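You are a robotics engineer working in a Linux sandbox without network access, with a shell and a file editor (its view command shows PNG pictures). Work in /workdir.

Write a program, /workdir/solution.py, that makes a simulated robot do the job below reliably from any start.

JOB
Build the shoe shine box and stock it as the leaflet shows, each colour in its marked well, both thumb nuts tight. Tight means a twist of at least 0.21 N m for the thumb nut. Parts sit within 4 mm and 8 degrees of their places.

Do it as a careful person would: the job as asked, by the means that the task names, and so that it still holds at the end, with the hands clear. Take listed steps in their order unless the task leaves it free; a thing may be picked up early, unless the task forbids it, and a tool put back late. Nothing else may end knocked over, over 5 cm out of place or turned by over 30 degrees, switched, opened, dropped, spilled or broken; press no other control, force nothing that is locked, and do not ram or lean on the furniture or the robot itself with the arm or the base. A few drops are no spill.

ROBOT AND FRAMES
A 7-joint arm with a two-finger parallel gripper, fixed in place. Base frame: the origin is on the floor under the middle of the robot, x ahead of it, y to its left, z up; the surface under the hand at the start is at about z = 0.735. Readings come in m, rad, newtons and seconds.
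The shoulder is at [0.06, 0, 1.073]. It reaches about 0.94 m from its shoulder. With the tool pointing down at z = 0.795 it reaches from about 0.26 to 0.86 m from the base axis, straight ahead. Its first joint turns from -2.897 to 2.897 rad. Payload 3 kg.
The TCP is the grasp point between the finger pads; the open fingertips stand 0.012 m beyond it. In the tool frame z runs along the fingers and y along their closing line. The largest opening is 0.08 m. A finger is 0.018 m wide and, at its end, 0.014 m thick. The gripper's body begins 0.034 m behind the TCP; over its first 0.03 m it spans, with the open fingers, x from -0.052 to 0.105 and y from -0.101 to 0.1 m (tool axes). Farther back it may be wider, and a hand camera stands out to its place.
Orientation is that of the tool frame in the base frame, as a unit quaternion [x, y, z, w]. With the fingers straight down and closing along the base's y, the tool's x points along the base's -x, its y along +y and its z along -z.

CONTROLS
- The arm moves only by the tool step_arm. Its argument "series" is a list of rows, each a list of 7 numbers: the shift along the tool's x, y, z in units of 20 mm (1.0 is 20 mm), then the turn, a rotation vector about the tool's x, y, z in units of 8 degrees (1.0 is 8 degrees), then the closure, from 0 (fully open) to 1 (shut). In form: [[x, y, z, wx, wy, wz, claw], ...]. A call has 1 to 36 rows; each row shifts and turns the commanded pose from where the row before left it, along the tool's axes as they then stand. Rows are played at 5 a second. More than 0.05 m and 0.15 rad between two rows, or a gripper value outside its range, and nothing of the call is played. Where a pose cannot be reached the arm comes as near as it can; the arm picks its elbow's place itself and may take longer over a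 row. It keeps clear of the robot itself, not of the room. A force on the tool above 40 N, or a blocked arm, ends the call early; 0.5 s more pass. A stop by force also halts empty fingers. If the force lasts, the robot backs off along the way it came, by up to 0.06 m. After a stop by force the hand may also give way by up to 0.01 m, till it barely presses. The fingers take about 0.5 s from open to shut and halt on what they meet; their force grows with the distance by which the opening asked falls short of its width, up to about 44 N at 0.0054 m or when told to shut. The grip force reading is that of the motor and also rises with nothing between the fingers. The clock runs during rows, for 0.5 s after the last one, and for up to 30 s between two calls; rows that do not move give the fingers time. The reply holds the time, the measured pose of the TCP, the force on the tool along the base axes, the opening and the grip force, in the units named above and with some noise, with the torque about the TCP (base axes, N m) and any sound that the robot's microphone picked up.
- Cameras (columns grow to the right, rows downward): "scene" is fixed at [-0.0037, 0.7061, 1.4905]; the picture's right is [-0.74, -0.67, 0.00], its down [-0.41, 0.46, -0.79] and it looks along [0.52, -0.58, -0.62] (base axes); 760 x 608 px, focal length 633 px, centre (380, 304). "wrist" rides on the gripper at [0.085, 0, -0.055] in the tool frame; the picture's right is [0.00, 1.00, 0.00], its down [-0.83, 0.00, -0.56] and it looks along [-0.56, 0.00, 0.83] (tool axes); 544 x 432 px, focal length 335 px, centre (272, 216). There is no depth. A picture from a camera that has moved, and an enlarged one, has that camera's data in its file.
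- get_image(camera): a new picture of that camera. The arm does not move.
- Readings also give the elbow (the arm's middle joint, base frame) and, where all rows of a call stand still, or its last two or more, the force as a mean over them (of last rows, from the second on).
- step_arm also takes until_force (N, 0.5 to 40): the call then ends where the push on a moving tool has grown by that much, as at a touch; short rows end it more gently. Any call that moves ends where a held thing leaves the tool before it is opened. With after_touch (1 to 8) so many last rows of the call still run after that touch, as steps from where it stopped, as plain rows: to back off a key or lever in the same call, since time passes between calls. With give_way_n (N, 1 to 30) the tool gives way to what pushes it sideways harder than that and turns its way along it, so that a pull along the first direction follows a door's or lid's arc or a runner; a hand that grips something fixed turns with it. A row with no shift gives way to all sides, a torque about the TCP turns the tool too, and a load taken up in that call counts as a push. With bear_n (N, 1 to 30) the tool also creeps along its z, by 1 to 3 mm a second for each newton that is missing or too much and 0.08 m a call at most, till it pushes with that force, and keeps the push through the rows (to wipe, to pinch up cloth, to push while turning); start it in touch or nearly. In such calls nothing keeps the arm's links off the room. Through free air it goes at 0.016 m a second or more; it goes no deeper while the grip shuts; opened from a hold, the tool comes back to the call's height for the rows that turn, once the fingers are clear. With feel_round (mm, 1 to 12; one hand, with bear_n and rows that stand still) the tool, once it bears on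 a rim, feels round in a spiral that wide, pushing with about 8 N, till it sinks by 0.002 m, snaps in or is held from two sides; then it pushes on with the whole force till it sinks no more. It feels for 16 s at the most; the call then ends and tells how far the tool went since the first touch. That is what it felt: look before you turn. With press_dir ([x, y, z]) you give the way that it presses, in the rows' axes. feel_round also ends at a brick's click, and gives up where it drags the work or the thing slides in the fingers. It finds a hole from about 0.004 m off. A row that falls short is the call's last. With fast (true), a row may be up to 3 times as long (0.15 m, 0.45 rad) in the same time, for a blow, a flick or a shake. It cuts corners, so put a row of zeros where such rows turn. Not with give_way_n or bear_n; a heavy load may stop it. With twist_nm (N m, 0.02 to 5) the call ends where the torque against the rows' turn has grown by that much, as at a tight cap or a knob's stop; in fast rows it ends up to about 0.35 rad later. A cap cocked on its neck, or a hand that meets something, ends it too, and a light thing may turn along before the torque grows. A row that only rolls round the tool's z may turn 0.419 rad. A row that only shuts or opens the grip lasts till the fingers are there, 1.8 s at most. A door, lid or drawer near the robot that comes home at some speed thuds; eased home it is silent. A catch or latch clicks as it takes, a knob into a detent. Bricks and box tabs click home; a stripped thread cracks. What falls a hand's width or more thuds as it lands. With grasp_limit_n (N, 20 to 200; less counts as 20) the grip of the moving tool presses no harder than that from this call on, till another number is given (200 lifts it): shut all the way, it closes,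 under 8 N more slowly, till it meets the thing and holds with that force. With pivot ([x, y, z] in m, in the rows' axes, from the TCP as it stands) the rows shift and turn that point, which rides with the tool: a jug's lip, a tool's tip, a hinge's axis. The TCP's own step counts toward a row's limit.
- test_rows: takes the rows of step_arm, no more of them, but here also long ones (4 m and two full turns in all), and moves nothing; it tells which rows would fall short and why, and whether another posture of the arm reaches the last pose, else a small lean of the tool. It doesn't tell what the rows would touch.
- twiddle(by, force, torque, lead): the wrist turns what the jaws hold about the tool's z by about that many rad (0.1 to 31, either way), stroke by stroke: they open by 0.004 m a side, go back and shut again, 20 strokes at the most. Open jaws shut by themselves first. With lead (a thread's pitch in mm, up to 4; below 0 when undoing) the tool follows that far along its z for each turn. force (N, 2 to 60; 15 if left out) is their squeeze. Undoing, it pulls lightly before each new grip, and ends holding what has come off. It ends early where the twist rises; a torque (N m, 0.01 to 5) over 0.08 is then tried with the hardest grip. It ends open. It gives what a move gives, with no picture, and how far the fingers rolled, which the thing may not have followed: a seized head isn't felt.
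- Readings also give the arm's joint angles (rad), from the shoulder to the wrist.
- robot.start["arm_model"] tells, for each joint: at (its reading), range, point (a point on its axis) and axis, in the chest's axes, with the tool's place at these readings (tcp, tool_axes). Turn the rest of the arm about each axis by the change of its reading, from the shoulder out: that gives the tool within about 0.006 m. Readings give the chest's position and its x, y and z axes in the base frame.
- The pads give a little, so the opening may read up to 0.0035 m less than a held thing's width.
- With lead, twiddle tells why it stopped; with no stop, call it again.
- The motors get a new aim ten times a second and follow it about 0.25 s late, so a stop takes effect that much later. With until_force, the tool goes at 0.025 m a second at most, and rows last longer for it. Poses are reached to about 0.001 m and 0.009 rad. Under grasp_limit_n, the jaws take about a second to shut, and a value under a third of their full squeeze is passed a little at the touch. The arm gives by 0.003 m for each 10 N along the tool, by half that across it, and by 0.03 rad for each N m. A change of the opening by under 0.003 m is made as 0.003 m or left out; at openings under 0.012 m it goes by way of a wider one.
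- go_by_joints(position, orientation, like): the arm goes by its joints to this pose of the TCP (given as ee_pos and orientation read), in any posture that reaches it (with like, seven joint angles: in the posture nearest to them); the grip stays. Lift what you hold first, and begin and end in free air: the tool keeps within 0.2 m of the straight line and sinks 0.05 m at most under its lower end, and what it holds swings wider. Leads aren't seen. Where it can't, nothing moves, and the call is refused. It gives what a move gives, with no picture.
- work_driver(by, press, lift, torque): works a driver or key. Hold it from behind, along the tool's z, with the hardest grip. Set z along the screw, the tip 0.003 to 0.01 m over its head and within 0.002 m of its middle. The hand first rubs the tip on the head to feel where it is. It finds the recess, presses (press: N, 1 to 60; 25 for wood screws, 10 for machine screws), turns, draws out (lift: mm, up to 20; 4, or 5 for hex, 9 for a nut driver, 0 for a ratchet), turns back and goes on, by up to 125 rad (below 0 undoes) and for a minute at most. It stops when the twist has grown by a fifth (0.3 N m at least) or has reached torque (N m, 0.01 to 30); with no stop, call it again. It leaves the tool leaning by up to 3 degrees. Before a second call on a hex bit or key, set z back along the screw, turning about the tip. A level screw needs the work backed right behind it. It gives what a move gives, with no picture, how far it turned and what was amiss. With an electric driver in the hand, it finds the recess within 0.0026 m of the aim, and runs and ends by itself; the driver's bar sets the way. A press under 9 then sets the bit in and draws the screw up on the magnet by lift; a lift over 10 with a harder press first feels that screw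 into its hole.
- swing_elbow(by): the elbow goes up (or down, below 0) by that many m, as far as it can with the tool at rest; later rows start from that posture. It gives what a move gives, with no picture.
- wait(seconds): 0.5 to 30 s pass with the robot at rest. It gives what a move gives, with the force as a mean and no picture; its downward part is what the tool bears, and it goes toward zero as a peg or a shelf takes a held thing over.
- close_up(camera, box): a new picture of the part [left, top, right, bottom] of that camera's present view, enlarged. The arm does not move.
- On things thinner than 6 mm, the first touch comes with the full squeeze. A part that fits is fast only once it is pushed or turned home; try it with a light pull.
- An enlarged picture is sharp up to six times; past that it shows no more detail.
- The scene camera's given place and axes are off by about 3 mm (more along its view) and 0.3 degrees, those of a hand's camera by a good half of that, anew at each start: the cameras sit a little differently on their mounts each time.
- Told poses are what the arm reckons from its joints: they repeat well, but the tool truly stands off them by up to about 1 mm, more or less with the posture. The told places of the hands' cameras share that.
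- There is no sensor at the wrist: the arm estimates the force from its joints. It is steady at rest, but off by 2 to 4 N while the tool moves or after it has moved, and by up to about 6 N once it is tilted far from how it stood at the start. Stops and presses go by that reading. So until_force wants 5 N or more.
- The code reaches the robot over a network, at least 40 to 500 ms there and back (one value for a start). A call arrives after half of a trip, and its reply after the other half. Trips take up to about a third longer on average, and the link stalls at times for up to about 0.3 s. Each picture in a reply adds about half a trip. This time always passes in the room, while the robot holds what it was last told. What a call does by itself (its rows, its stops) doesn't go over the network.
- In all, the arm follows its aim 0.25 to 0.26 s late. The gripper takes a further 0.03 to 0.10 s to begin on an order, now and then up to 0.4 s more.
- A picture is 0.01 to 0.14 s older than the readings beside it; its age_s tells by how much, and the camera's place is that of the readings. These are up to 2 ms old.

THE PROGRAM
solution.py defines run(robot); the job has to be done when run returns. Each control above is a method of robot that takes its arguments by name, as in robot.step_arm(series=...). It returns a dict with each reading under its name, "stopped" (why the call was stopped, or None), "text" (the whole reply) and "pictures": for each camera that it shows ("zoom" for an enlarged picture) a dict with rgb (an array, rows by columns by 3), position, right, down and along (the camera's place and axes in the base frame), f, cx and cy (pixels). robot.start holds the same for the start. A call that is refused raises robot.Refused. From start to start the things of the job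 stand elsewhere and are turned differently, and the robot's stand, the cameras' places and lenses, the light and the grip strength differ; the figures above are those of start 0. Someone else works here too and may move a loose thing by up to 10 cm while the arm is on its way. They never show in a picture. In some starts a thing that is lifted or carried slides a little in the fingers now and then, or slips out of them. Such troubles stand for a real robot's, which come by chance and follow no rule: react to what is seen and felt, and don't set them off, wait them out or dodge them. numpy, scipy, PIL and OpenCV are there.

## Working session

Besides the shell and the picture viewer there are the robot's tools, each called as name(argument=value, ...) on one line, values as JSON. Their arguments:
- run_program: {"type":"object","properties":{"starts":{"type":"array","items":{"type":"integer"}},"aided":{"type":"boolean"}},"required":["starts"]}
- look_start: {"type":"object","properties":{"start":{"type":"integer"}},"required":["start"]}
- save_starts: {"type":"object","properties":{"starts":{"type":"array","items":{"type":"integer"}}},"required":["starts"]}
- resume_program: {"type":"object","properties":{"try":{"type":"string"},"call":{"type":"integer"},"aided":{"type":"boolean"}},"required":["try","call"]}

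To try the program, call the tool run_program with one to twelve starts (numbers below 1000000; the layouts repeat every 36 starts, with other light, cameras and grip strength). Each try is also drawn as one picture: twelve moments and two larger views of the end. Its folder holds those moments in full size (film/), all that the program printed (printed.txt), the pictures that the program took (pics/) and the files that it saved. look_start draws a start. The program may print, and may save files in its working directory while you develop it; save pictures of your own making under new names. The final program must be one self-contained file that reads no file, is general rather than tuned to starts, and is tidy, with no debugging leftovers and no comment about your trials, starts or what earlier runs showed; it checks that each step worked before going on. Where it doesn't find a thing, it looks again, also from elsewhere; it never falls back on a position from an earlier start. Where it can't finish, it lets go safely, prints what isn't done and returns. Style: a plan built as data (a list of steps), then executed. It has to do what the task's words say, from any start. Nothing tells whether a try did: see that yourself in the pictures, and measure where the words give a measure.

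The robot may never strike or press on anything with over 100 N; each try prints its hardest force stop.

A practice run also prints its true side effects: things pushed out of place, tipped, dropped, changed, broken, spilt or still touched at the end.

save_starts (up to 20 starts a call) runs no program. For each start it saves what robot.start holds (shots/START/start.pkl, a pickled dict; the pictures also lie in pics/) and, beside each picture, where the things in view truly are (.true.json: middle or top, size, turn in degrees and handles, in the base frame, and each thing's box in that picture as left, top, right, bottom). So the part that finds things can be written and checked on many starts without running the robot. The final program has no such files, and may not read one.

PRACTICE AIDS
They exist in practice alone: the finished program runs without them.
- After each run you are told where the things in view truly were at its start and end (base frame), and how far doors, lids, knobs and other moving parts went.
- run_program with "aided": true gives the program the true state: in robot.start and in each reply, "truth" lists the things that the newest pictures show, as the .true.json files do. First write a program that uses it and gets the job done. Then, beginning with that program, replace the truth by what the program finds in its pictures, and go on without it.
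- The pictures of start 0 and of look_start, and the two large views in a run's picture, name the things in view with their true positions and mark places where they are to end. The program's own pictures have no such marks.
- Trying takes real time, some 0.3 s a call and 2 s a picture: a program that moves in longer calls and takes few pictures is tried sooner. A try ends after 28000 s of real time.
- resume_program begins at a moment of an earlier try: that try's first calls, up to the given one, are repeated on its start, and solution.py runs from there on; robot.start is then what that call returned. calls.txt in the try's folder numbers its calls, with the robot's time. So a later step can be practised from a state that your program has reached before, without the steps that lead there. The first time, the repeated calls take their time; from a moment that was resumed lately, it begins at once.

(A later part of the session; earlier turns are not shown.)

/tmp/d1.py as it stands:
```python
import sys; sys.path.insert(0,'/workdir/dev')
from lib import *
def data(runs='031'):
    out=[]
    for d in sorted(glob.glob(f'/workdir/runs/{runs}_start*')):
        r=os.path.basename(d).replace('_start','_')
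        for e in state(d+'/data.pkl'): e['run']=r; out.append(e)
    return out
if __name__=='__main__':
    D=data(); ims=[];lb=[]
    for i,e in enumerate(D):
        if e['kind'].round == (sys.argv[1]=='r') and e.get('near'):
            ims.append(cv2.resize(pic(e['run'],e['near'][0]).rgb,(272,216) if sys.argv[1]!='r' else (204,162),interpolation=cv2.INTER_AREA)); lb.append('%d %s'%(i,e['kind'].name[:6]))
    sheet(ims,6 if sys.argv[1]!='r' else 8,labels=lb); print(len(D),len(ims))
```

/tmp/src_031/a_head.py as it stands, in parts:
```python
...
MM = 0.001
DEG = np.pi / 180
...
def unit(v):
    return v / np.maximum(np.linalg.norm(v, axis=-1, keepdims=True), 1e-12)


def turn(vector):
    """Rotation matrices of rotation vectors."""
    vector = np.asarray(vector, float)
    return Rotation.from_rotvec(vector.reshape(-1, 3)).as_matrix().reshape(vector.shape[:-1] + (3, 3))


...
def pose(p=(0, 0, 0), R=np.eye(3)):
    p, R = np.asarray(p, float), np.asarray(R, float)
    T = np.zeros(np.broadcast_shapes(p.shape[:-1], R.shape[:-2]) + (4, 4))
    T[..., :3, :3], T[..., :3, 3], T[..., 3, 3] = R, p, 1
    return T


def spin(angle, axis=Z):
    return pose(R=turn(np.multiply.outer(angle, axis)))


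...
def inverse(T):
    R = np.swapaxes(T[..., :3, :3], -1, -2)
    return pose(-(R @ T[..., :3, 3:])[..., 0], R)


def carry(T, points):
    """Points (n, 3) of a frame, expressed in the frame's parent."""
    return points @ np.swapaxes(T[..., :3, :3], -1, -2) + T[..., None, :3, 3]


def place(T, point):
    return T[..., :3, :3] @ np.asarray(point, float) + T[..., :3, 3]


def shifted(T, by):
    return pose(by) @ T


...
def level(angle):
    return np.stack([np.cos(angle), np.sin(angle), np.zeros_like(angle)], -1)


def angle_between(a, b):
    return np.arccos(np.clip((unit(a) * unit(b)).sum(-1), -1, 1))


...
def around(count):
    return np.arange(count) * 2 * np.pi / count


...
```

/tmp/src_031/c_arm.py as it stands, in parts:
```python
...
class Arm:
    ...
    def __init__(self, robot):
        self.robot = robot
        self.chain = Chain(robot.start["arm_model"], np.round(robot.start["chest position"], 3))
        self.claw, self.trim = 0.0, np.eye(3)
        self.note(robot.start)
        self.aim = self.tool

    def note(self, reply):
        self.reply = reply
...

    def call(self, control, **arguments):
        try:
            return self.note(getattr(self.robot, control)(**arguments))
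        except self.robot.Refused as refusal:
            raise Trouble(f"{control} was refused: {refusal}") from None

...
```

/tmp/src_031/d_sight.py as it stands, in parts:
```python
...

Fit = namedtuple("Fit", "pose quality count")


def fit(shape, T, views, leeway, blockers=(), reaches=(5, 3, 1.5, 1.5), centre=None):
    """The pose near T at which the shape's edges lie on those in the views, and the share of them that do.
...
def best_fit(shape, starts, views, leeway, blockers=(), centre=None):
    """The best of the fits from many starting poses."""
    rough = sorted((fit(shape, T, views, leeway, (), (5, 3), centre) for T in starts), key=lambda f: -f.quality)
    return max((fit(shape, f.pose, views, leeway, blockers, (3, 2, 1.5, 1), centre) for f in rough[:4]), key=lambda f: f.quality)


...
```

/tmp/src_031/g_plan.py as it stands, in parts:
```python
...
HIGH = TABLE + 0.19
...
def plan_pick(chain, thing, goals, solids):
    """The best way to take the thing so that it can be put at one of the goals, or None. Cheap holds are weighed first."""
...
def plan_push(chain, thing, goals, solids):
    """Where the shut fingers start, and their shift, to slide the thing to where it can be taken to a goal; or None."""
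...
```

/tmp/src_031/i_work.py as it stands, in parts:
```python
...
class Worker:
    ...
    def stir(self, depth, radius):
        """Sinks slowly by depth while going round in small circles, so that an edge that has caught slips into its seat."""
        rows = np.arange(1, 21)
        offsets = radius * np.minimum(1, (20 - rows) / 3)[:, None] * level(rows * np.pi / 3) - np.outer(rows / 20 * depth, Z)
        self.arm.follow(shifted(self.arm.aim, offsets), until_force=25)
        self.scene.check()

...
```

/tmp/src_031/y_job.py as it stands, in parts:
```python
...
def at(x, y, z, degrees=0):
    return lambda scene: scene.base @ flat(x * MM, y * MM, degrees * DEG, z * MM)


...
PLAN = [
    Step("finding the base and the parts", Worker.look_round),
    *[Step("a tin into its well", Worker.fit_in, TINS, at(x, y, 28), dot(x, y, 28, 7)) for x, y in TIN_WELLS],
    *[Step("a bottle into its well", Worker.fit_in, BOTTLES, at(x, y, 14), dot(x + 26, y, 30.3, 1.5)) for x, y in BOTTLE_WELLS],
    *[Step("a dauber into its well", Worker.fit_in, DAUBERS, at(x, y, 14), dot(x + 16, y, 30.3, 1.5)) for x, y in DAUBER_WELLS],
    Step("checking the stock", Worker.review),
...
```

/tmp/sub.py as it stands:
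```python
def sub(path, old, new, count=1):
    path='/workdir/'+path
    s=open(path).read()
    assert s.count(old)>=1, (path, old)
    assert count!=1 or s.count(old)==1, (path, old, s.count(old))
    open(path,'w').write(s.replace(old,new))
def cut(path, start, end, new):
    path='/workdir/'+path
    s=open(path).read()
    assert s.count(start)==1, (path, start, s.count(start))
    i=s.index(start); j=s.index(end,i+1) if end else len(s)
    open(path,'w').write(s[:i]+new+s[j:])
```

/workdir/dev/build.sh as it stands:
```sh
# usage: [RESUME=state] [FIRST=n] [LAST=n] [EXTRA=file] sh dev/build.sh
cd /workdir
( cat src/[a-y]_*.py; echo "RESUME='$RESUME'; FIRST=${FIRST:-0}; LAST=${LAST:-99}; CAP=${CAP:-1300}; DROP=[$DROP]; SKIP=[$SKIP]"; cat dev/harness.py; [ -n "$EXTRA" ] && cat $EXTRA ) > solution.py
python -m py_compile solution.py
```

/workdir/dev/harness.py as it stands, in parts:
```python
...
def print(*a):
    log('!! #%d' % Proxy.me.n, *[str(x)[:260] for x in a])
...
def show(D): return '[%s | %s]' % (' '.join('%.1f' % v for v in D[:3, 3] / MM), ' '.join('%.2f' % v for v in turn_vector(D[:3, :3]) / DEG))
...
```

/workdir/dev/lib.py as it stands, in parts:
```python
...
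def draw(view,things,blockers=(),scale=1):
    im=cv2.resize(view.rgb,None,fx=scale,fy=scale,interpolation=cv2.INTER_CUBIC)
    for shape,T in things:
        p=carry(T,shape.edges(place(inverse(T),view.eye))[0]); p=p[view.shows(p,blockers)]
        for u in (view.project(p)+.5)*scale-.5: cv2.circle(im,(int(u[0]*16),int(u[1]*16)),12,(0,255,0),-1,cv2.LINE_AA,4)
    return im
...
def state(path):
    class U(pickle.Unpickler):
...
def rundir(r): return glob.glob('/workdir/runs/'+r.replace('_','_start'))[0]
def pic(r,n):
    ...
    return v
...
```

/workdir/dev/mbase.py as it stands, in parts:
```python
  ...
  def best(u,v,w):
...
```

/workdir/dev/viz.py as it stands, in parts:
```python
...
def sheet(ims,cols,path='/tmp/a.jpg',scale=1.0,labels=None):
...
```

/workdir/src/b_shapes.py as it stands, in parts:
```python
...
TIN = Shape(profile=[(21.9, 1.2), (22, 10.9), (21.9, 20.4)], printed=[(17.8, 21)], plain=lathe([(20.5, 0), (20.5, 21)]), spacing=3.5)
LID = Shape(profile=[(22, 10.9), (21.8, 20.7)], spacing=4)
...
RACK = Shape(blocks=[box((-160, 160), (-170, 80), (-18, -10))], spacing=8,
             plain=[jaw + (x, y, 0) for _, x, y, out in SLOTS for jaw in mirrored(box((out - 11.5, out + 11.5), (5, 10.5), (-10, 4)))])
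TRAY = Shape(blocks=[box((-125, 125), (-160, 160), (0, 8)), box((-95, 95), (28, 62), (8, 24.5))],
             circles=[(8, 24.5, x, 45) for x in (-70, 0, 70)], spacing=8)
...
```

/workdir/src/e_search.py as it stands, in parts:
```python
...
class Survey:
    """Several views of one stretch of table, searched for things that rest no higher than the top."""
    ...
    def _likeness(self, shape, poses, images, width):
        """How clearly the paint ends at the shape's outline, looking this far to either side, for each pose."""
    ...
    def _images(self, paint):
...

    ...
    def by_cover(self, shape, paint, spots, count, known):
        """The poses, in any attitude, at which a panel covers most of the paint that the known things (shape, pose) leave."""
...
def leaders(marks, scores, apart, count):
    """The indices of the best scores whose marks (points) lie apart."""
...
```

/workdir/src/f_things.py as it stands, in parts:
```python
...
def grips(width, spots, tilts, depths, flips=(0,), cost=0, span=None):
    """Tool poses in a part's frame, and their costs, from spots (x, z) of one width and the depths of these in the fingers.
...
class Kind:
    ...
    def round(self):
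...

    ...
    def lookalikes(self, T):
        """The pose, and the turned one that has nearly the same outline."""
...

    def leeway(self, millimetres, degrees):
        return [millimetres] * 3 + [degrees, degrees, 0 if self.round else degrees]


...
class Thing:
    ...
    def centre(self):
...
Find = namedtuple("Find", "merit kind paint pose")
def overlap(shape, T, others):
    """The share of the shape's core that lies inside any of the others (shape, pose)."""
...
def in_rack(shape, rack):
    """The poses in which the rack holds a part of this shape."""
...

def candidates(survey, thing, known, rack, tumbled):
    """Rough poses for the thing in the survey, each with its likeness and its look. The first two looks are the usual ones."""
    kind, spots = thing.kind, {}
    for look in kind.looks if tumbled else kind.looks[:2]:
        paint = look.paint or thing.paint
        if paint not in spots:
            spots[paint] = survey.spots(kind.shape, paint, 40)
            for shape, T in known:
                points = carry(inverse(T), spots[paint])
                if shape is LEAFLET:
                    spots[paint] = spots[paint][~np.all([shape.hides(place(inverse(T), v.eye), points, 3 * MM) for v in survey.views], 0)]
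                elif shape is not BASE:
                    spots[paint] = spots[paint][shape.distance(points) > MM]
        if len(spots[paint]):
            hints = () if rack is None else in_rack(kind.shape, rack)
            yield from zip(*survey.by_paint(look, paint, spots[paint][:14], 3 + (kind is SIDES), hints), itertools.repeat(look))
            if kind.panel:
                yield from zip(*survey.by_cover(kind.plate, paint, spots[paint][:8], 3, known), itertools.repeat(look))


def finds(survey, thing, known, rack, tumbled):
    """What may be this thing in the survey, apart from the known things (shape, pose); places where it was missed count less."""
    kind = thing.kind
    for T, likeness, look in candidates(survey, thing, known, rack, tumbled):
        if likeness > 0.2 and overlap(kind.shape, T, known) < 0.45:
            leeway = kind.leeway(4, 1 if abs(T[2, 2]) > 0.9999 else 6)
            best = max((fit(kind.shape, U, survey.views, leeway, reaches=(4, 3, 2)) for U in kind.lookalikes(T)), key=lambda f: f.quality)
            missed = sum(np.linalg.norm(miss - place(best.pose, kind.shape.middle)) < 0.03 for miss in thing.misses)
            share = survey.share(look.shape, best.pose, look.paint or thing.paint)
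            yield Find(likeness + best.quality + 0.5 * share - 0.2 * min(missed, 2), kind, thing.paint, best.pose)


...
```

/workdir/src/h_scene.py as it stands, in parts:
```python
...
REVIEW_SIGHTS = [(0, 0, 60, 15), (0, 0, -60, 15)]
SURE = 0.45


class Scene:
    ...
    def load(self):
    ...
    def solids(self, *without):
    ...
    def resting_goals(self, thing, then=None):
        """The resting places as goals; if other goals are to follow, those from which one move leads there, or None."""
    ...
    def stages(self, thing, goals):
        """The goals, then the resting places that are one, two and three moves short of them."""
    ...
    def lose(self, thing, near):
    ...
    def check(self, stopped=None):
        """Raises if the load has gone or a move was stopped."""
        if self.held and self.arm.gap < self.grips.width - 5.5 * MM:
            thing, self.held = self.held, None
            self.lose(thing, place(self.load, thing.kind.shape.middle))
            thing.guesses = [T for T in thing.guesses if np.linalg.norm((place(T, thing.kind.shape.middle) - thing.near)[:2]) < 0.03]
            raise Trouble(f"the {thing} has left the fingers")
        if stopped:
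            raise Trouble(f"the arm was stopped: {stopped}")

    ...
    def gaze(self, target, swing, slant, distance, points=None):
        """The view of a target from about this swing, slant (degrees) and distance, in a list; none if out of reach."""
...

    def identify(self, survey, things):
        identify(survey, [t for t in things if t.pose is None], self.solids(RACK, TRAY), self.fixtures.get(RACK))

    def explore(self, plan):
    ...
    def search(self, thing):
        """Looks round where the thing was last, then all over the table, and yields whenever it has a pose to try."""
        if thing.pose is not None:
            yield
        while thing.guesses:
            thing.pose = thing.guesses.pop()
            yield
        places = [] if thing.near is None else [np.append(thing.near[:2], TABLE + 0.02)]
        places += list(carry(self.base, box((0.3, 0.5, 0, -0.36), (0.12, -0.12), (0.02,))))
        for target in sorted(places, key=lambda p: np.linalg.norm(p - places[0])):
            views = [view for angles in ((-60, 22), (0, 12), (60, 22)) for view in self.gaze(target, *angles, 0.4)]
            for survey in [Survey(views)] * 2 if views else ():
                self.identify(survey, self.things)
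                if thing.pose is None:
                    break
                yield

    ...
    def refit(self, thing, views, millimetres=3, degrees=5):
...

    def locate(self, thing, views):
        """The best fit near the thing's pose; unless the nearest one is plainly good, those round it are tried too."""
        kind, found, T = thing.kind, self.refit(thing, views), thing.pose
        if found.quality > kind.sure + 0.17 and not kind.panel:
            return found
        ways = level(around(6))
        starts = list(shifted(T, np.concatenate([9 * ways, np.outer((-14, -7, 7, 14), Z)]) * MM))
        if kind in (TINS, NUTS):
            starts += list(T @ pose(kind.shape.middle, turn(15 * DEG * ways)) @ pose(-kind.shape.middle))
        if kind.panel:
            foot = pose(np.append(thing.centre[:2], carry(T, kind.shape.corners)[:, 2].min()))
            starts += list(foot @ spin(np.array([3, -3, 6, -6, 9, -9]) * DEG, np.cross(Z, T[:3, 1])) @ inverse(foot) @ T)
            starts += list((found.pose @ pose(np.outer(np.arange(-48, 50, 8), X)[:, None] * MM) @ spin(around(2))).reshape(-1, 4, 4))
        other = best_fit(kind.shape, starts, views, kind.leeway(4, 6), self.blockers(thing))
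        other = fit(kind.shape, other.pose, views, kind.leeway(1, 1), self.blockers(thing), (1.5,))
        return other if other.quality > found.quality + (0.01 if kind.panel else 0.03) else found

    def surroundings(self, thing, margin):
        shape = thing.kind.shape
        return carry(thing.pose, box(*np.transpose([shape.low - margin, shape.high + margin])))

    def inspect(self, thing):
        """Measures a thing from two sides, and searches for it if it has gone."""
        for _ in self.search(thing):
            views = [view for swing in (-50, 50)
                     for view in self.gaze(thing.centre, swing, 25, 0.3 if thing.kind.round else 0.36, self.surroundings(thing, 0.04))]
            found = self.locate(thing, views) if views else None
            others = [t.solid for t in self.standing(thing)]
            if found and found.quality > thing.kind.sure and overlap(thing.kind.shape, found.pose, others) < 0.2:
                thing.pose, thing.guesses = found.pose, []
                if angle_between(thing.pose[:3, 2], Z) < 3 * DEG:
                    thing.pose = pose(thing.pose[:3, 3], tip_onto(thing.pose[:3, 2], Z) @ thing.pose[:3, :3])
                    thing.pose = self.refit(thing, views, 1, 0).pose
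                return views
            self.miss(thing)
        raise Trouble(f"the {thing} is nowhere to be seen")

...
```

```bash
cd /workdir; python - <<'E'
import sys; sys.path.insert(0,'/tmp')
from sub import *
f='src/f_things.py'
sub(f,'''    def leeway(self''','''    def neighbours(self, T):
        """The poses that a fit at T may have been taken for."""
        ways, middle = level(around(6)), pose(self.shape.middle)
        poses = list(shifted(T, np.concatenate([9 * ways, np.outer((-14, -7, 0, 7, 14), Z)]) * MM))
        if self.panel:
            foot = pose(np.append(place(T, self.shape.middle)[:2], carry(T, self.shape.corners)[:, 2].min()))
            poses += list(foot @ spin(np.array([3, -3, 6, -6, 9, -9]) * DEG, unit(np.cross(Z, T[:3, 1]))) @ inverse(foot) @ T)
            shifts = np.concatenate([np.outer(np.arange(-32, 33, 8), X), np.outer((-7, 7), Y)])
        else:
            poses += list(T @ middle @ pose(R=turn(15 * DEG * ways)) @ inverse(middle))
            shifts = np.outer((-5, 0, 5), Z)
        return poses + [V for U in self.lookalikes(T) for V in U @ pose(shifts * MM)]

    def leeway(self''')
sub(f,'''def candidates(survey, thing, known, rack, tumbled):
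    """Rough poses for the thing in the survey, each with its likeness and its look. The first two looks are the usual ones."""
    kind, spots = thing.kind, {}
    for look in kind.looks if tumbled else kind.looks[:2]:''','''def candidates(survey, thing, known, hints):
    """Rough poses for the thing in the survey, each with its likeness and its look. Till it is lost, two looks will do."""
    kind, spots = thing.kind, {}
    for look in kind.looks[:2 if thing.near is None else None]:''')
sub(f,'''            hints = () if rack is None else in_rack(kind.shape, rack)
''','')
sub(f,'''def finds(survey, thing, known, rack, tumbled):
    """What may be this thing in the survey, apart from the known things (shape, pose); places where it was missed count less."""
    kind = thing.kind
    for T, likeness, look in candidates(survey, thing, known, rack, tumbled):''','''def finds(survey, thing, known, hints):
    """What may be this thing in the survey, apart from the known things (shape, pose).

    Places where it was missed, and those far from where it was lost, count less.
    """
    kind = thing.kind
    for T, likeness, look in candidates(survey, thing, known, hints):''')
cut(f,'            missed = sum(',None,'''            centre = place(best.pose, kind.shape.middle)
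            doubt = 0.2 * min(sum(np.linalg.norm(miss - centre) < 0.03 for miss in thing.misses), 2)
            doubt += 0 if thing.near is None else np.clip(np.linalg.norm((centre - thing.near)[:2]) - 0.15, 0, 0.3)
            share = survey.share(look.shape, best.pose, look.paint or thing.paint)
            yield Find(likeness + best.quality + 0.5 * share - doubt, kind, thing.paint, best.pose)


def identify(survey, wanted, known, hints):
    """Gives poses to those of the wanted things that the survey shows, the most evident first. Hints gives likely poses for a kind."""
    taken, sorts = [], {(thing.kind, thing.paint): thing for thing in wanted}.values()
    found = [find for thing in sorts for find in finds(survey, thing, known, hints(thing.kind))]
    for merit, kind, paint, T in sorted(found, key=lambda f: -f.merit):
        thing = next((t for t in wanted if t.pose is None and (t.kind, t.paint) == (kind, paint)), None)
        if thing and merit > 0.9 and overlap(kind.shape, T, known) < 0.45 and overlap(kind.shape, T, taken) < 0.05:
            thing.pose = T
            taken.append((kind.shape, T))
''')
f='src/h_scene.py'
sub(f,'''    def identify(self, survey, things):
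        identify(survey, [t for t in things if t.pose is None], self.solids(RACK, TRAY), self.fixtures.get(RACK))
''','''    def hints(self, kind):
        """The poses in which the rack or a well would hold a part of this kind."""
        wells = [step.seat(self) for step in self.marks if step.kind is kind]
        return [*wells, *(in_rack(kind.shape, self.fixtures[RACK]) if RACK in self.fixtures else ())]

    def identify(self, survey, things):
        identify(survey, [t for t in things if t.pose is None], self.solids(RACK, TRAY), self.hints)
''')
sub(f,'for survey in [Survey(views)] * 2','for survey in [Survey(views, PILE)] * 2')
sub(f,'SURE = 0.45\n','SURE = 0.45\nPILE = 0.155\n')
cut(f,'    def locate(self','    def surroundings','''    def locate(self, thing, views):
        """The best fit near the thing's pose. The nearest one stands unless one round it is better."""
        kind, blockers, found = thing.kind, self.blockers(thing), self.refit(thing, views)
        starts = kind.neighbours(thing.pose)
        if kind.panel and len(views) > 1:
            covers, _ = Survey(views, PILE).by_cover(kind.plate, thing.paint, thing.centre[None], 4, blockers)
            starts += [U for T in covers for U in kind.lookalikes(T)]
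        for _ in range(3):
            other = best_fit(kind.shape, starts, views, kind.leeway(4, 6), blockers)
            other = fit(kind.shape, other.pose, views, kind.leeway(1, 1), blockers, (1.5,))
            if other.quality < found.quality + (0.01 if kind.panel else 0.03):
                break
            found, starts = other, kind.neighbours(other.pose)
        return found

''')
sub(f,'''            self.lose(thing, place(self.load, thing.kind.shape.middle))
            thing.guesses = [T for T in thing.guesses if np.linalg.norm((place(T, thing.kind.shape.middle) - thing.near)[:2]) < 0.03]
''','''            ends = np.array([place(T @ self.in_hand, thing.kind.shape.middle) for T in (self.arm.before, self.arm.tool)])
            self.lose(thing, ends.mean(0))
            thing.guesses = [T for T in thing.guesses if np.abs(place(T, thing.kind.shape.middle) - ends)[:, :2].max() < 0.03]
''')
f='src/c_arm.py'
sub(f,'''        self.aim = self.tool

    def note''','''        self.aim = self.before = self.tool

    def note''')
sub(f,'''    def call(self, control, **arguments):
        try:''','''    def call(self, control, **arguments):
        self.before = self.tool
        try:''')
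E
cat > /tmp/d7.py <<'E'
import sys; sys.path.insert(0,'/tmp')
from d1 import *
def scene_for(e,v):
    w=state(rundir(e['run'])+'/s0000.pkl'); sc=w.scene; sc.fixtures=v.fx; sc.things=v.things; sc.held=None; sc.floor=HIGH-.03
    return w,sc
if __name__=='__main__':
  D=data(); out={}
  for i,e in enumerate(D):
    k=e['kind']
    if 'true' not in e or i%2!=int(sys.argv[1]) or i==5: continue
    V=[pic(e['run'],n) for n in e['first']]; t0=time.time(); w,sc=scene_for(e,V[0])
    c=np.array(e['true']['centre']); t=[t for t in sc.things if t.kind is k and t.paint==e['paint'] and t.pose is None and t.near is not None][-1]
    t.near=e['mid']; sc.marks={s:1 for s in PLAN if s.mark is not None}
    F=sorted(finds(Survey(V,PILE),t,sc.solids(RACK,TRAY),sc.hints(k)),key=lambda f:-f.merit)
    err=lambda T:np.linalg.norm(place(T,k.shape.middle)-c)/MM
    rank=[j for j,f in enumerate(F) if err(f.pose)<35]
    if not rank: print(i,k.name,'NOT FOUND'); continue
    t.pose=F[rank[0]].pose; t1=time.time()
    f=sc.locate(t,[pic(e['run'],n) for n in e['near']]); out[i]=f.pose
    if rank[0] or err(f.pose)>2.5 or f.quality<k.sure+.05 or abs(angle_between(f.pose[:3,2],Z)/DEG-e['true']['tilt'])>5 and not k.panel:
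        print(i,e['paint'],k.name[:4],'rank',rank[0],'m %.2f'%F[rank[0]].merit,'err %.0f -> %.1f'%(err(t.pose),err(f.pose)),'q%.2f'%f.quality,'tilt %.0f'%(angle_between(f.pose[:3,2],Z)/DEG),e['true']['tilt'],'t %.1f %.1f'%(t1-t0,time.time()-t1))
  pickle.dump(out,open('/tmp/poses%s.pkl'%sys.argv[1],'wb'))
E
python /tmp/d7.py 0 > /tmp/o1 2>&1 & python /tmp/d7.py 1 > /tmp/o2 2>&1; wait; cat /tmp/o1 /tmp/o2 | sort -k3,3 -k1,1n
```

```text
19 tin NOT FOUND
21 cream daub rank 1 m 1.01 err 1 -> 0.8 q0.60 tilt 0 0 t 1.4 0.7
9 black foot rank 1 m 0.86 err 15 -> 1.2 q0.63 tilt 5 2 t 2.4 2.6
22 red side rank 0 m 1.69 err 1 -> 9.9 q0.71 tilt 80 92 t 2.1 2.3
15 yellow thum rank 3 m 1.73 err 2 -> 1.2 q0.74 tilt 98 97 t 1.7 0.5
48 yellow thum rank 2 m 1.72 err 5 -> 5.2 q0.54 tilt 0 180 t 1.7 0.5
68 yellow thum rank 3 m 1.65 err 2 -> 1.7 q0.73 tilt 124 124 t 1.3 0.5
36 brown tin rank 2 m 1.12 err 2 -> 1.4 q0.75 tilt 1 0 t 1.9 0.5
54 cream tin rank 2 m 1.55 err 3 -> 1.0 q0.81 tilt 20 19 t 1.4 0.5
```

```bash
cd /workdir; python - <<'E'
import sys; sys.path.insert(0,'/tmp')
from sub import *
f='src/d_sight.py'
sub(f,'''Fit = namedtuple("Fit", "pose quality count")
''','''class Fit(namedtuple("Fit", "pose quality count")):
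    """A pose, the share of its edge points that the pictures show, and their number."""

    @property
    def weight(self):
        return self.quality * self.count / (self.count + 60)
''')
sub(f,'''    rough = sorted((fit(shape, T, views, leeway, (), (5, 3), centre) for T in starts), key=lambda f: -f.quality)
    return max((fit(shape, f.pose, views, leeway, blockers, (3, 2, 1.5, 1), centre) for f in rough[:4]), key=lambda f: f.quality)''','''    rough = sorted((fit(shape, T, views, leeway, (), (5, 3), centre) for T in starts), key=lambda f: -f.weight)
    kept = leaders(carry(np.array([f.pose for f in rough]), shape.corners), -np.arange(len(rough), dtype=float), MM, 5)
    return max((fit(shape, rough[i].pose, views, leeway, blockers, (3, 2, 1.5, 1), centre) for i in kept), key=lambda f: f.weight)''')
sub('src/h_scene.py','if other.quality < found.quality + (0.01 if kind.panel else 0.03):','if other.weight < found.weight + (0.01 if kind.panel else 0.025):')
E
cat > /tmp/d8.py <<'E'
import sys; sys.path.insert(0,'/tmp')
from d7 import *
D=data(); e=D[22]; k=e['kind']; c=np.array(e['true']['centre'])
V=[pic(e['run'],n) for n in e['first']]; N=[pic(e['run'],n) for n in e['near']]; w,sc=scene_for(e,V[0])
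t=[t for t in sc.things if t.kind is k and t.pose is None][0]; t.near=e['mid']
F=sorted(finds(Survey(V,PILE),t,sc.solids(RACK,TRAY),[]),key=lambda f:-f.merit); t.pose=F[0].pose
a=sc.refit(t,N); b=sc.locate(t,N); print(a[1:],b[1:],show(inverse(a.pose)@b.pose))
sheet([draw(v,[(k.shape,f.pose)],sc.blockers(t),1.4) for f in (a,b) for v in N],2)
e=D[19]; k=e['kind']; c=np.array(e['true']['centre']); V=[pic(e['run'],n) for n in e['first']]; w,sc=scene_for(e,V[0])
T=pose(c-k.shape.middle); S=Survey(V,PILE)
print(overlap(k.shape,T,sc.solids(RACK,TRAY)),S._likeness(LID,T[None],S._images('brown'),1.5*MM),fit(TIN,T,V,k.leeway(4,1))[1:],S.share(LID,T,'brown'))
E
python /tmp/d8.py
```

```text
(np.float64(0.6952220233841306), 534) (np.float64(0.6952220233841306), 534) [0.0 0.0 0.0 | 0.00 0.00 0.00]
0.46875 [0.375] (np.float64(0.5298201330139827), 453) 0.4036634874343307
```

View /tmp/a.jpg

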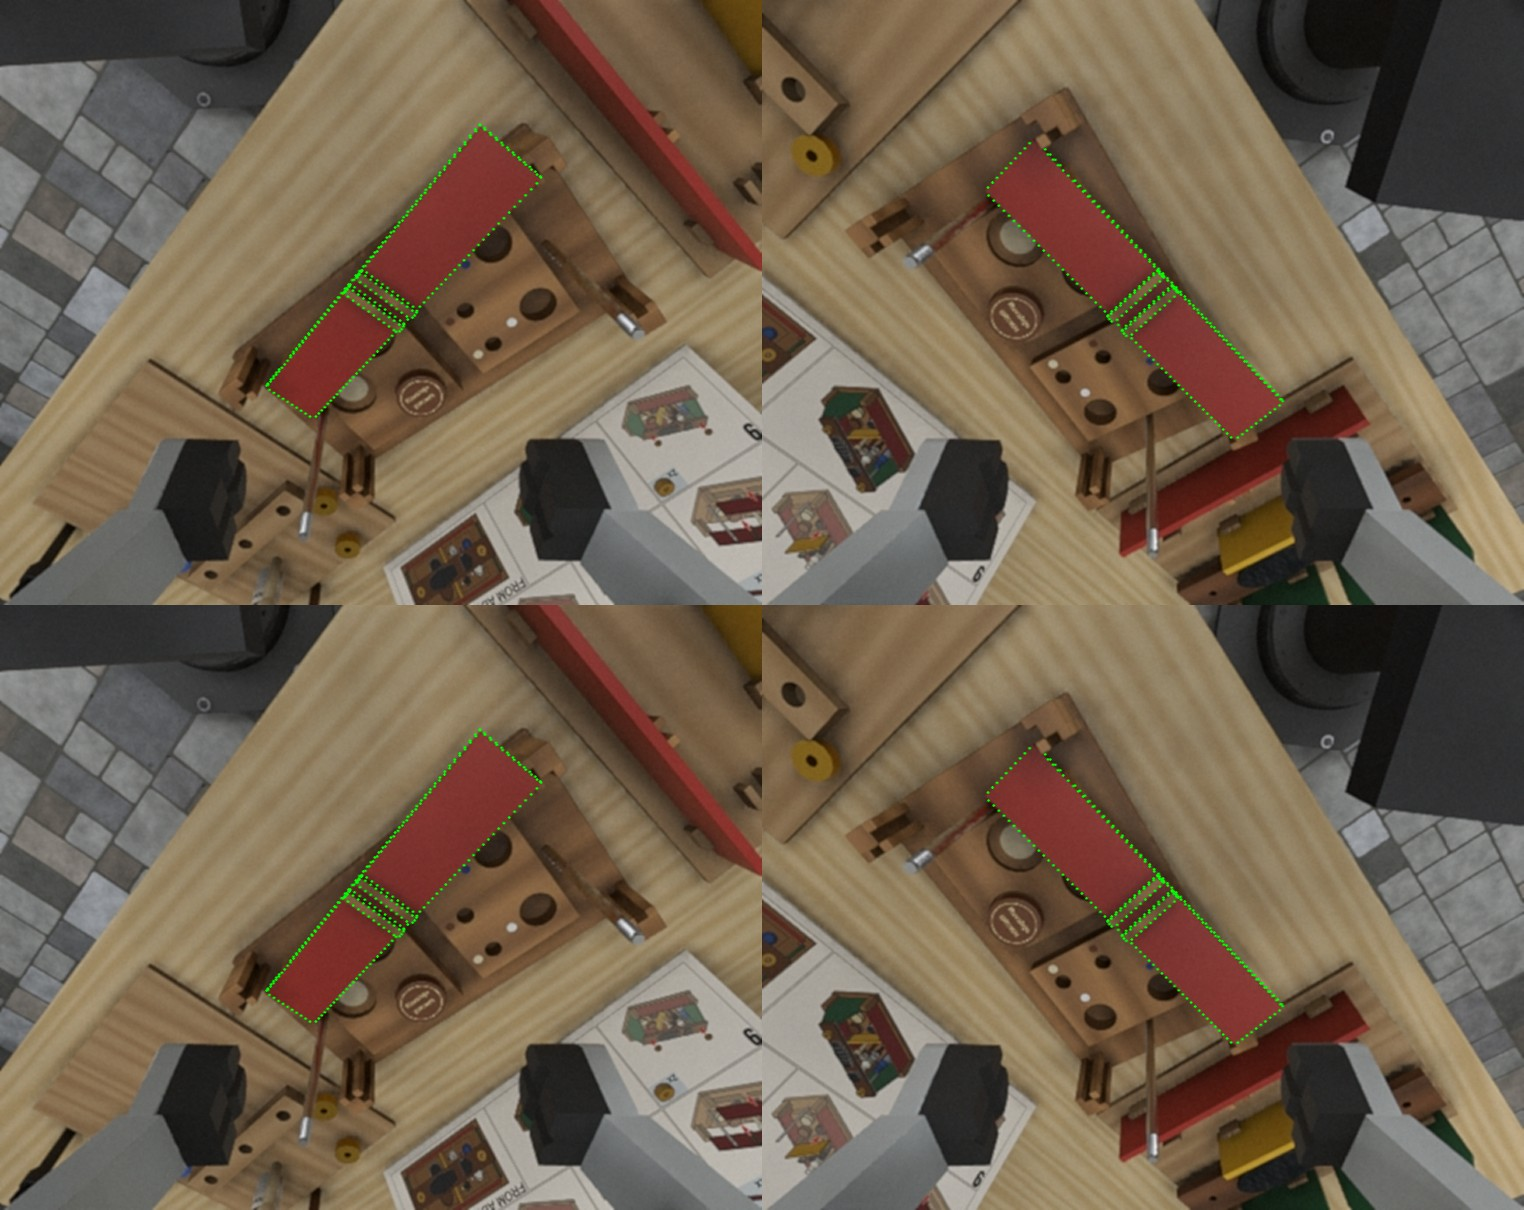

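```bash
cd /workdir; python - <<'E'
import sys; sys.path.insert(0,'/tmp')
from sub import *
sub('src/f_things.py','overlap(kind.shape, T, known) < 0.45','overlap(kind.shape, T, known) < 0.55',2)
sub('src/h_scene.py','''        """Measures a thing from two sides, and searches for it if it has gone."""
        for _ in self.search(thing):
            views = [view for swing in (-50, 50)
                     for view in self.gaze(thing.centre, swing, 25, 0.3 if thing.kind.round else 0.36, self.surroundings(thing, 0.04))]
''','''        """Measures a thing from two sides, or three if it isn't upright, and searches for it if it has gone."""
        for _ in self.search(thing):
            sights = [(-50, 25), (50, 25)] if thing.pose[2, 2] > 0.99 else [(-55, 22), (0, 45), (55, 22)]
            distance, points = 0.3 if thing.kind.round else 0.36, self.surroundings(thing, 0.04)
            views = [view for angles in sights for view in self.gaze(thing.centre, *angles, distance, points)]
''')
E
python /tmp/d7.py 0 > /tmp/o1 2>&1 & python /tmp/d7.py 1 > /tmp/o2 2>&1; wait; cat /tmp/o1 /tmp/o2 | sort -k3,3 -k1,1n | cut -c1-70
cat > /tmp/d9.py <<'E'
import sys; sys.path.insert(0,'/tmp')
from d7 import *
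P={**pickle.load(open('/tmp/poses0.pkl','rb')),**pickle.load(open('/tmp/poses1.pkl','rb'))}
PLAN[12].seat = at(8, 0, 14, 90)
D=data()
def case(i):
    e=D[i]; k=e['kind']; v=state(f"{rundir(e['run'])}/p{e['first'][0]:04d}.pkl"); v[0].fx,v[0].things=v[1],v[2]; w,sc=scene_for(e,v[0])
    t=[t for t in sc.things if t.kind is k and t.paint==e['paint'] and t.pose is None and t.near is not None][-1]; t.pose=P[i]
    return w,sc,t,[s for s in PLAN if s.kind is k][0]
if __name__=='__main__':
  for i in sorted(P):
    if (i%2!=int(sys.argv[1])) or (len(sys.argv)>2 and str(i) not in sys.argv[2:]): continue
    w,sc,t,step=case(i); t0=time.time(); res='NONE'
    if t.kind.round and t.pose[2,2]>.99: continue
    for n,goals in enumerate(sc.stages(t,step.goals(sc))):
        m=plan_pick(w.arm.chain,t,goals,sc.solids(t))
        if m: res='stage %d cost %.1f w%.0f'%(n,m.cost,m.grips.width/MM); break
    else:
        if plan_pick(w.arm.chain,t,sc.resting_goals(t),sc.solids(t)): res='only rest'
        elif plan_push(w.arm.chain,t,sc.resting_goals(t),sc.solids(t)): res='push'
    print(i,t.kind.name[:4],(place(inverse(sc.base),t.centre)/MM).round(),'xyz up',t.pose[2,:3].round(2),res,'t %.0f'%(time.time()-t0),flush=True)
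E
python /tmp/d9.py 0 > /tmp/o1 2>&1 & python /tmp/d9.py 1 > /tmp/o2 2>&1; wait; cat /tmp/o1 /tmp/o2 | sort -k2,2 -k1,1n
```

```text
19 tin NOT FOUND
21 cream daub rank 1 m 1.01 err 1 -> 0.8 q0.60 tilt 0 0 t 1.6 0.5
9 black foot rank 1 m 0.86 err 15 -> 1.2 q0.63 tilt 5 2 t 2.3 2.5
15 yellow thum rank 3 m 1.73 err 2 -> 1.2 q0.74 tilt 98 97 t 1.7 0.4
48 yellow thum rank 2 m 1.72 err 5 -> 0.7 q0.56 tilt 180 180 t 1.8 1.0
68 yellow thum rank 3 m 1.65 err 2 -> 1.7 q0.73 tilt 124 124 t 1.3 0.5
36 brown tin rank 2 m 1.12 err 2 -> 1.4 q0.75 tilt 1 0 t 1.5 0.8
54 cream tin rank 2 m 1.55 err 3 -> 1.0 q0.81 tilt 20 19 t 1.6 0.6
2 bott [-82. 134.  15.] xyz up [ 0.01  1.   -0.01] NONE t 55
37 bott [97. 48. 51.] xyz up [-0.01  1.   -0.  ] stage 0 cost 5.5 w21 t 1
45 bott [-33. 136.  14.] xyz up [-0.02  1.   -0.01] stage 1 cost 16.1 w30 t 7
55 bott [151. 116.  18.] xyz up [0.01 1.   0.04] stage 3 cost 45.5 w30 t 26
65 bott [-39.  42.  45.] xyz up [-0.    1.   -0.01] stage 1 cost 14.0 w21 t 11
3 daub [ 316. -265.   14.] xyz up [-0.    1.   -0.08] stage 1 cost 20.4 w14 t 7
13 daub [ -8. 205.  10.] xyz up [-0.02  1.    0.09] NONE t 99
28 daub [299. -64.  19.] xyz up [0.  1.  0.1] stage 0 cost 6.1 w24 t 1
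38 daub [150. 116.  10.] xyz up [0.   1.   0.09] NONE t 52
7 divi [-179.   48.   24.] xyz up [-0.   -0.49 -0.87] NONE t 35
17 divi [-25.  -6.  34.] xyz up [-0.  1. -0.] push t 33
23 divi [-284.  -47.   34.] xyz up [-0. -0.  1.] stage 0 cost 0.2 w8 t 1
32 divi [-19.  -6.  34.] xyz up [ 0.  1. -0.] push t 27
40 divi [-42. -17.  34.] xyz up [-0.  1. -0.] stage 1 cost 13.9 w52 t 5
50 divi [-183.  -55.   70.] xyz up [1. 0. 0.] stage 1 cost 8.7 w8 t 4
60 divi [-52.  15.  56.] xyz up [-0.  0. -1.] stage 0 cost 0.6 w8 t 0
70 divi [27. 13. 40.] xyz up [-0.  1.  0.] stage 1 cost 12.3 w52 t 3
8 end  [60. 37. 98.] xyz up [ 0. -0.  1.] stage 0 cost 0.9 w8 t 1
18 end  [-325.   -6.   40.] xyz up [ 0.05 -0.91  0.41] stage 1 cost 3.7 w69 t 2
24 end  [-21. 120.  20.] xyz up [ 0.26 -0.95 -0.15] NONE t 14
33 end  [  6. 158.   9.] xyz up [ 0.09 -0.99 -0.06] NONE t 13
41 end  [-230.   27.   49.] xyz up [ 0.   -0.78  0.62] stage 1 cost 3.6 w69 t 2
51 end  [-33.  30.  58.] xyz up [0.08 0.97 0.25] stage 1 cost 5.3 w69 t 2
61 end  [14. 12. 52.] xyz up [-0.04 -0.95 -0.29] push t 19
71 end  [-90. 172.  89.] xyz up [ 0.89 -0.04  0.45] NONE t 23
9 foot [-39.  16. 173.] xyz up [-0.03  0.09  1.  ] stage 0 cost 0.1 w54 t 0
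34 foot [-372.   92.   27.] xyz up [-0. -0.  1.] stage 0 cost 1.1 w54 t 0
42 foot [-113.   54.   67.] xyz up [-0.12  0.73  0.67] NONE t 4
52 foot [-294.   14.   30.] xyz up [-0.   -0.01  1.  ] stage 0 cost 2.3 w54 t 0
62 foot [ -7. -12.  48.] xyz up [-0.    0.12  0.99] stage 0 cost 4.0 w54 t 1
72 foot [-314.  -10.   31.] xyz up [ 0.   -0.01  1.  ] stage 0 cost 0.2 w54 t 0
6 side [-142.    9.   52.] xyz up [0.06 0.42 0.91] stage 0 cost 1.5 w8 t 1
16 side [  3. 144.  14.] xyz up [0.   0.94 0.34] NONE t 24
22 side [  2. -63.  57.] xyz up [0.13 0.99 0.09] stage 1 cost 14.5 w52 t 3
31 side [-278.   50.   23.] xyz up [ 0.   -1.    0.02] push t 20
39 side [-60. 105.  30.] xyz up [-0.16  0.99 -0.04] stage 1 cost 11.9 w52 t 3
49 side [-117.   39.   67.] xyz up [0.17 0.95 0.26] stage 1 cost 12.6 w52 t 3
59 side [-23. 136.  22.] xyz up [ 0.11  0.99 -0.01] stage 1 cost 12.6 w52 t 3
69 side [-181.   45.   40.] xyz up [-0.12  0.7  -0.7 ] NONE t 21
4 thum [ -5. 102.  15.] xyz up [ 0.09  0.58 -0.81] NONE t 45
15 thum [174.  20.  21.] xyz up [ 0.    0.99 -0.13] NONE t 57
48 thum [176. -11.   8.] xyz up [ 0. -0. -1.] NONE t 29
68 thum [214.  51.  24.] xyz up [-0.47  0.69 -0.55] NONE t 14
0 tin [210. -95.  19.] xyz up [ 0.01 -0.   -1.  ] stage 2 cost 25.0 w44 t 23
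10 tin [177.  47.  29.] xyz up [0.05 1.   0.02] NONE t 85
54 tin [153. 199.  16.] xyz up [0.21 0.26 0.94] stage 0 cost 3.2 w44 t 4
64 tin [177.  26.  18.] xyz up [-0.27 -0.3  -0.92] NONE t 20
```

```bash
cd /workdir; python - <<'E'
import sys; sys.path.insert(0,'/tmp')
from sub import *
sub('src/i_work.py','''        """Sinks slowly by depth while going round in small circles, so that an edge that has caught slips into its seat."""
        rows = np.arange(1, 21)
        offsets = radius * np.minimum(1, (20 - rows) / 3)[:, None] * level(rows * np.pi / 3) - np.outer(rows / 20 * depth, Z)
''','''        """Sinks slowly by depth while going round in widening circles, so that an edge that has caught slips into its seat."""
        rows = np.arange(1, 29)
        radii = radius * np.interp(rows, (0, 3, 18, 25, 28), (0, 0.25, 1, 1, 0))
        offsets = radii[:, None] * level(rows * np.pi / 3) - np.outer(np.interp(rows, (0, 6, 28), (0, 0.6, 1)) * depth, Z)
''')
E
sh dev/build.sh; grep -c "take " runs/02[0-9]_*/log.txt | awk -F: '{s+=$2} END {print "takes",s}'; grep -B3 "left the fingers" runs/02[0-9]_*/log.txt runs/030*/log.txt | grep -v lost | grep -E "left the|thud|moved" | cut -c6-190 | head -50
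```

```text
takes 606
025_start14/log.txt-   #210 step_arm: stopped in row 5: the held thing left the tool; the commanded pose is now the measured one [-2.7, 0.7, -0.9] [-0.07, -0.32, -0.19]
025_start14/log.txt:!! #210 a bottle into its well: the yellow thumb nut has left the fingers
025_start14/log.txt-   #360 go_by_joints: heard: thud / stopped: the held thing left the tool; the commanded pose is now the measured one [-1.1, 0.4, 1.2] [-0.12, -0.12, -0.02]
025_start14/log.txt-   T #360 brown dauber moved [0.9, 0.086, 0.968] -> [0.663, 0.079, 0.787] tilt 0 -> 5 yaw -19.0 -> -172.0 (tcp [0.66 0.08 0.99])
025_start14/log.txt:!! #360 a bottle into its well: the brown dauber has left the fingers
025_start14/log.txt-   #548 step_arm: stopped in row 6: the held thing left the tool; the commanded pose is now the measured one [-1.4, -0.5, 1.9] [-0.01, -0.05, 0.08]
025_start14/log.txt-   T #548 red side panel moved [0.799, 0.141, 0.951] -> [0.791, 0.134, 0.758] tilt 0 -> 71 yaw -34.0 -> -41.0 (tcp [0.78 0.15 0.85])
025_start14/log.txt:!! #548 a bottle into its well: the red side panel has left the fingers
025_start16/log.txt-   #97 step_arm: stopped in row 1: the held thing left the tool; the commanded pose is now the measured one [-2.6, -0.3, 0.2] [-0.19, -0.26, -0.42]
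025_start16/log.txt:!! #97 a tin into its well: the brown tin has left the fingers
025_start16/log.txt-   #124 step_arm: stopped in row 7: the held thing left the tool; the commanded pose is now the measured one [-1.5, 1.6, 1.6] [-0.26, -0.26, -0.2]
025_start16/log.txt:!! #124 a tin into its well: the brown tin has left the fingers
025_start16/log.txt-   #152 step_arm: stopped in row 3: the held thing left the tool; the commanded pose is now the measured one [-0.6, -0.7, 3.1] [-0.06, -0.13, -0.17]
025_start16/log.txt-   T #152 brown polish tin moved [0.522, 0.208, 0.784] -> [0.522, 0.209, 0.753] tilt 0 -> 0 yaw -32.0 -> -30.0 (tcp [0.52 0.21 0.84])
025_start16/log.txt:!! #152 a tin into its well: the brown tin has left the fingers
026_start1/log.txt-   #136 step_arm: stopped in row 4: the held thing left the tool; the commanded pose is now the measured one [-0.3, 1.2, 0.4] [-0.13, -0.11, -0.04]
026_start1/log.txt-   T #136 black polish tin moved [0.579, 0.084, 0.783] -> [0.579, 0.084, 0.753] tilt 0 -> 0 yaw 29.0 -> 26.0 (tcp [0.58 0.08 0.85])
026_start1/log.txt:!! #136 a tin into its well: the black tin has left the fingers
026_start14/log.txt-   #283 go_by_joints: heard: thud / stopped: the held thing left the tool; the commanded pose is now the measured one [-3.5, 2.7, 0.9] [-0.25, -0.38, -0.16]
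026_start14/log.txt-   T #283 brown dauber moved [0.906, 0.086, 1.069] -> [0.83, 0.161, 0.76] tilt 7 -> 94 yaw -20.0 -> -124.0 (tcp [0.85 0.15 1.07])
026_start14/log.txt:!! #283 a dauber into its well: the brown dauber has left the fingers
026_start14/log.txt-   #310 step_arm: heard: thud / stopped in row 7: the held thing left the tool; the commanded pose is now the measured one [-3.8, 1.6, 0.3] [-0.04, -0.28, -0.15]
026_start14/log.txt-   T #310 brown dauber moved [0.834, 0.158, 0.783] -> [0.845, 0.15, 0.754] tilt 85 -> 85 yaw -104.0 -> -107.0 (tcp [0.81 0.17 0.93])
026_start14/log.txt:!! #310 a dauber into its well: the brown dauber has left the fingers
026_start20/log.txt-   #287 go_by_joints: heard: thud / stopped: the held thing left the tool; the commanded pose is now the measured one [-4.9, 7.4, 2.4] [-0.53, -0.56, 0.02]
026_start20/log.txt-   T #287 blue bottle moved [0.612, 0.173, 0.97] -> [0.562, 0.188, 0.76] tilt 0 -> 76 yaw -137.0 -> 54.0 (tcp [0.53 0.28 1.02])
026_start20/log.txt:!! #287 a bottle into its well: the blue bottle has left the fingers
026_start25/log.txt-   #247 step_arm: stopped in row 5: the held thing left the tool; the commanded pose is now the measured one [0.3, 1.2, -1.9] [-0.22, 0.26, -0.09]
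026_start25/log.txt-   T #247 white bottle moved [0.535, 0.195, 0.788] -> [0.535, 0.194, 0.758] tilt 90 -> 90 yaw -28.0 -> -28.0 (tcp [0.55 0.23 0.87])
026_start25/log.txt:!! #247 a bottle into its well: the white bottle has left the fingers
026_start25/log.txt-   #785 go_by_joints: heard: thud / stopped: the held thing left the tool; the commanded pose is now the measured one [-2.1, 1.5, 2.2] [-0.27, 0.1, -0.11]
026_start25/log.txt-   T #785 cream dauber moved [0.704, 0.275, 0.968] -> [0.528, 0.443, 0.746] tilt 0 -> 84 yaw 26.0 -> 44.0 (tcp [0.53 0.43 1.  ])
026_start25/log.txt:!! #785 a dauber into its well: the cream dauber has left the fingers
027_start1/log.txt-   #100 step_arm: stopped in row 5: the held thing left the tool; the commanded pose is now the measured one [0.1, 0.7, 0.9] [-0.08, 0.01, -0.09]
027_start1/log.txt-   T #100 red side panel moved [0.215, 0.685, 0.784] -> [0.215, 0.685, 0.769] tilt 1 -> 0 yaw 43.0 -> 43.0 (tcp [0.23 0.7  0.91])
027_start1/log.txt:!! #100 the near side panel, cleats inward: the red side panel has left the fingers
027_start16/log.txt-   #157 go_by_joints: stopped: the held thing left the tool; the commanded pose is now the measured one [-1.2, 1.0, 0.5] [-0.23, -0.13, -0.15]
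027_start16/log.txt-   T #157 yellow divider moved [0.211, 0.672, 0.951] -> [0.356, 0.562, 0.759] tilt 0 -> 90 yaw 46.0 -> -53.0 (tcp [0.38 0.51 0.97])
027_start16/log.txt:!! #157 the divider between the cleats: the yellow divider has left the fingers
027_start20/log.txt-   #183 step_arm: stopped in row 7: the held thing left the tool; the commanded pose is now the measured one [-0.6, 1.4, -2.1] [-0.03, -0.08, -0.07]
027_start20/log.txt:!! #183 an end panel into its slots: the green end panel has left the fingers
027_start20/log.txt-   #435 step_arm: stopped in row 7: the held thing left the tool; the commanded pose is now the measured one [0.1, 1.0, -0.3] [-0.05, 0.04, -0.16]
027_start20/log.txt:!! #435 a thumb nut onto its stud: the yellow thumb nut has left the fingers
027_start25/log.txt-   #124 step_arm: stopped in row 7: the held thing left the tool; the commanded pose is now the measured one [-0.2, 0.6, 0.0] [-0.2, -0.02, -0.1]
027_start25/log.txt:!! #124 the near side panel, cleats inward: the red side panel has left the fingers
027_start61/log.txt-   #293 step_arm: stopped in row 8: the held thing left the tool; the commanded pose is now the measured one [0.1, 0.7, 1.0] [-0.07, 0.02, 0.02]
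027_start61/log.txt:!! #293 an end panel into its slots: the green end panel has left the fingers
027_start61/log.txt-   #359 step_arm: stopped in row 5: the held thing left the tool; the commanded pose is now the measured one [-0.4, -1.6, 0.0] [0.03, 0.14, -0.29]
027_start61/log.txt-   T #359 green end panel moved [0.012, 0.643, 0.805] -> [0.053, 0.605, 0.778] tilt 1 -> 85 yaw 47.0 -> 45.0 (tcp [0.03 0.66 0.98])
027_start61/log.txt:!! #359 letting go: the green end panel has left the fingers
```

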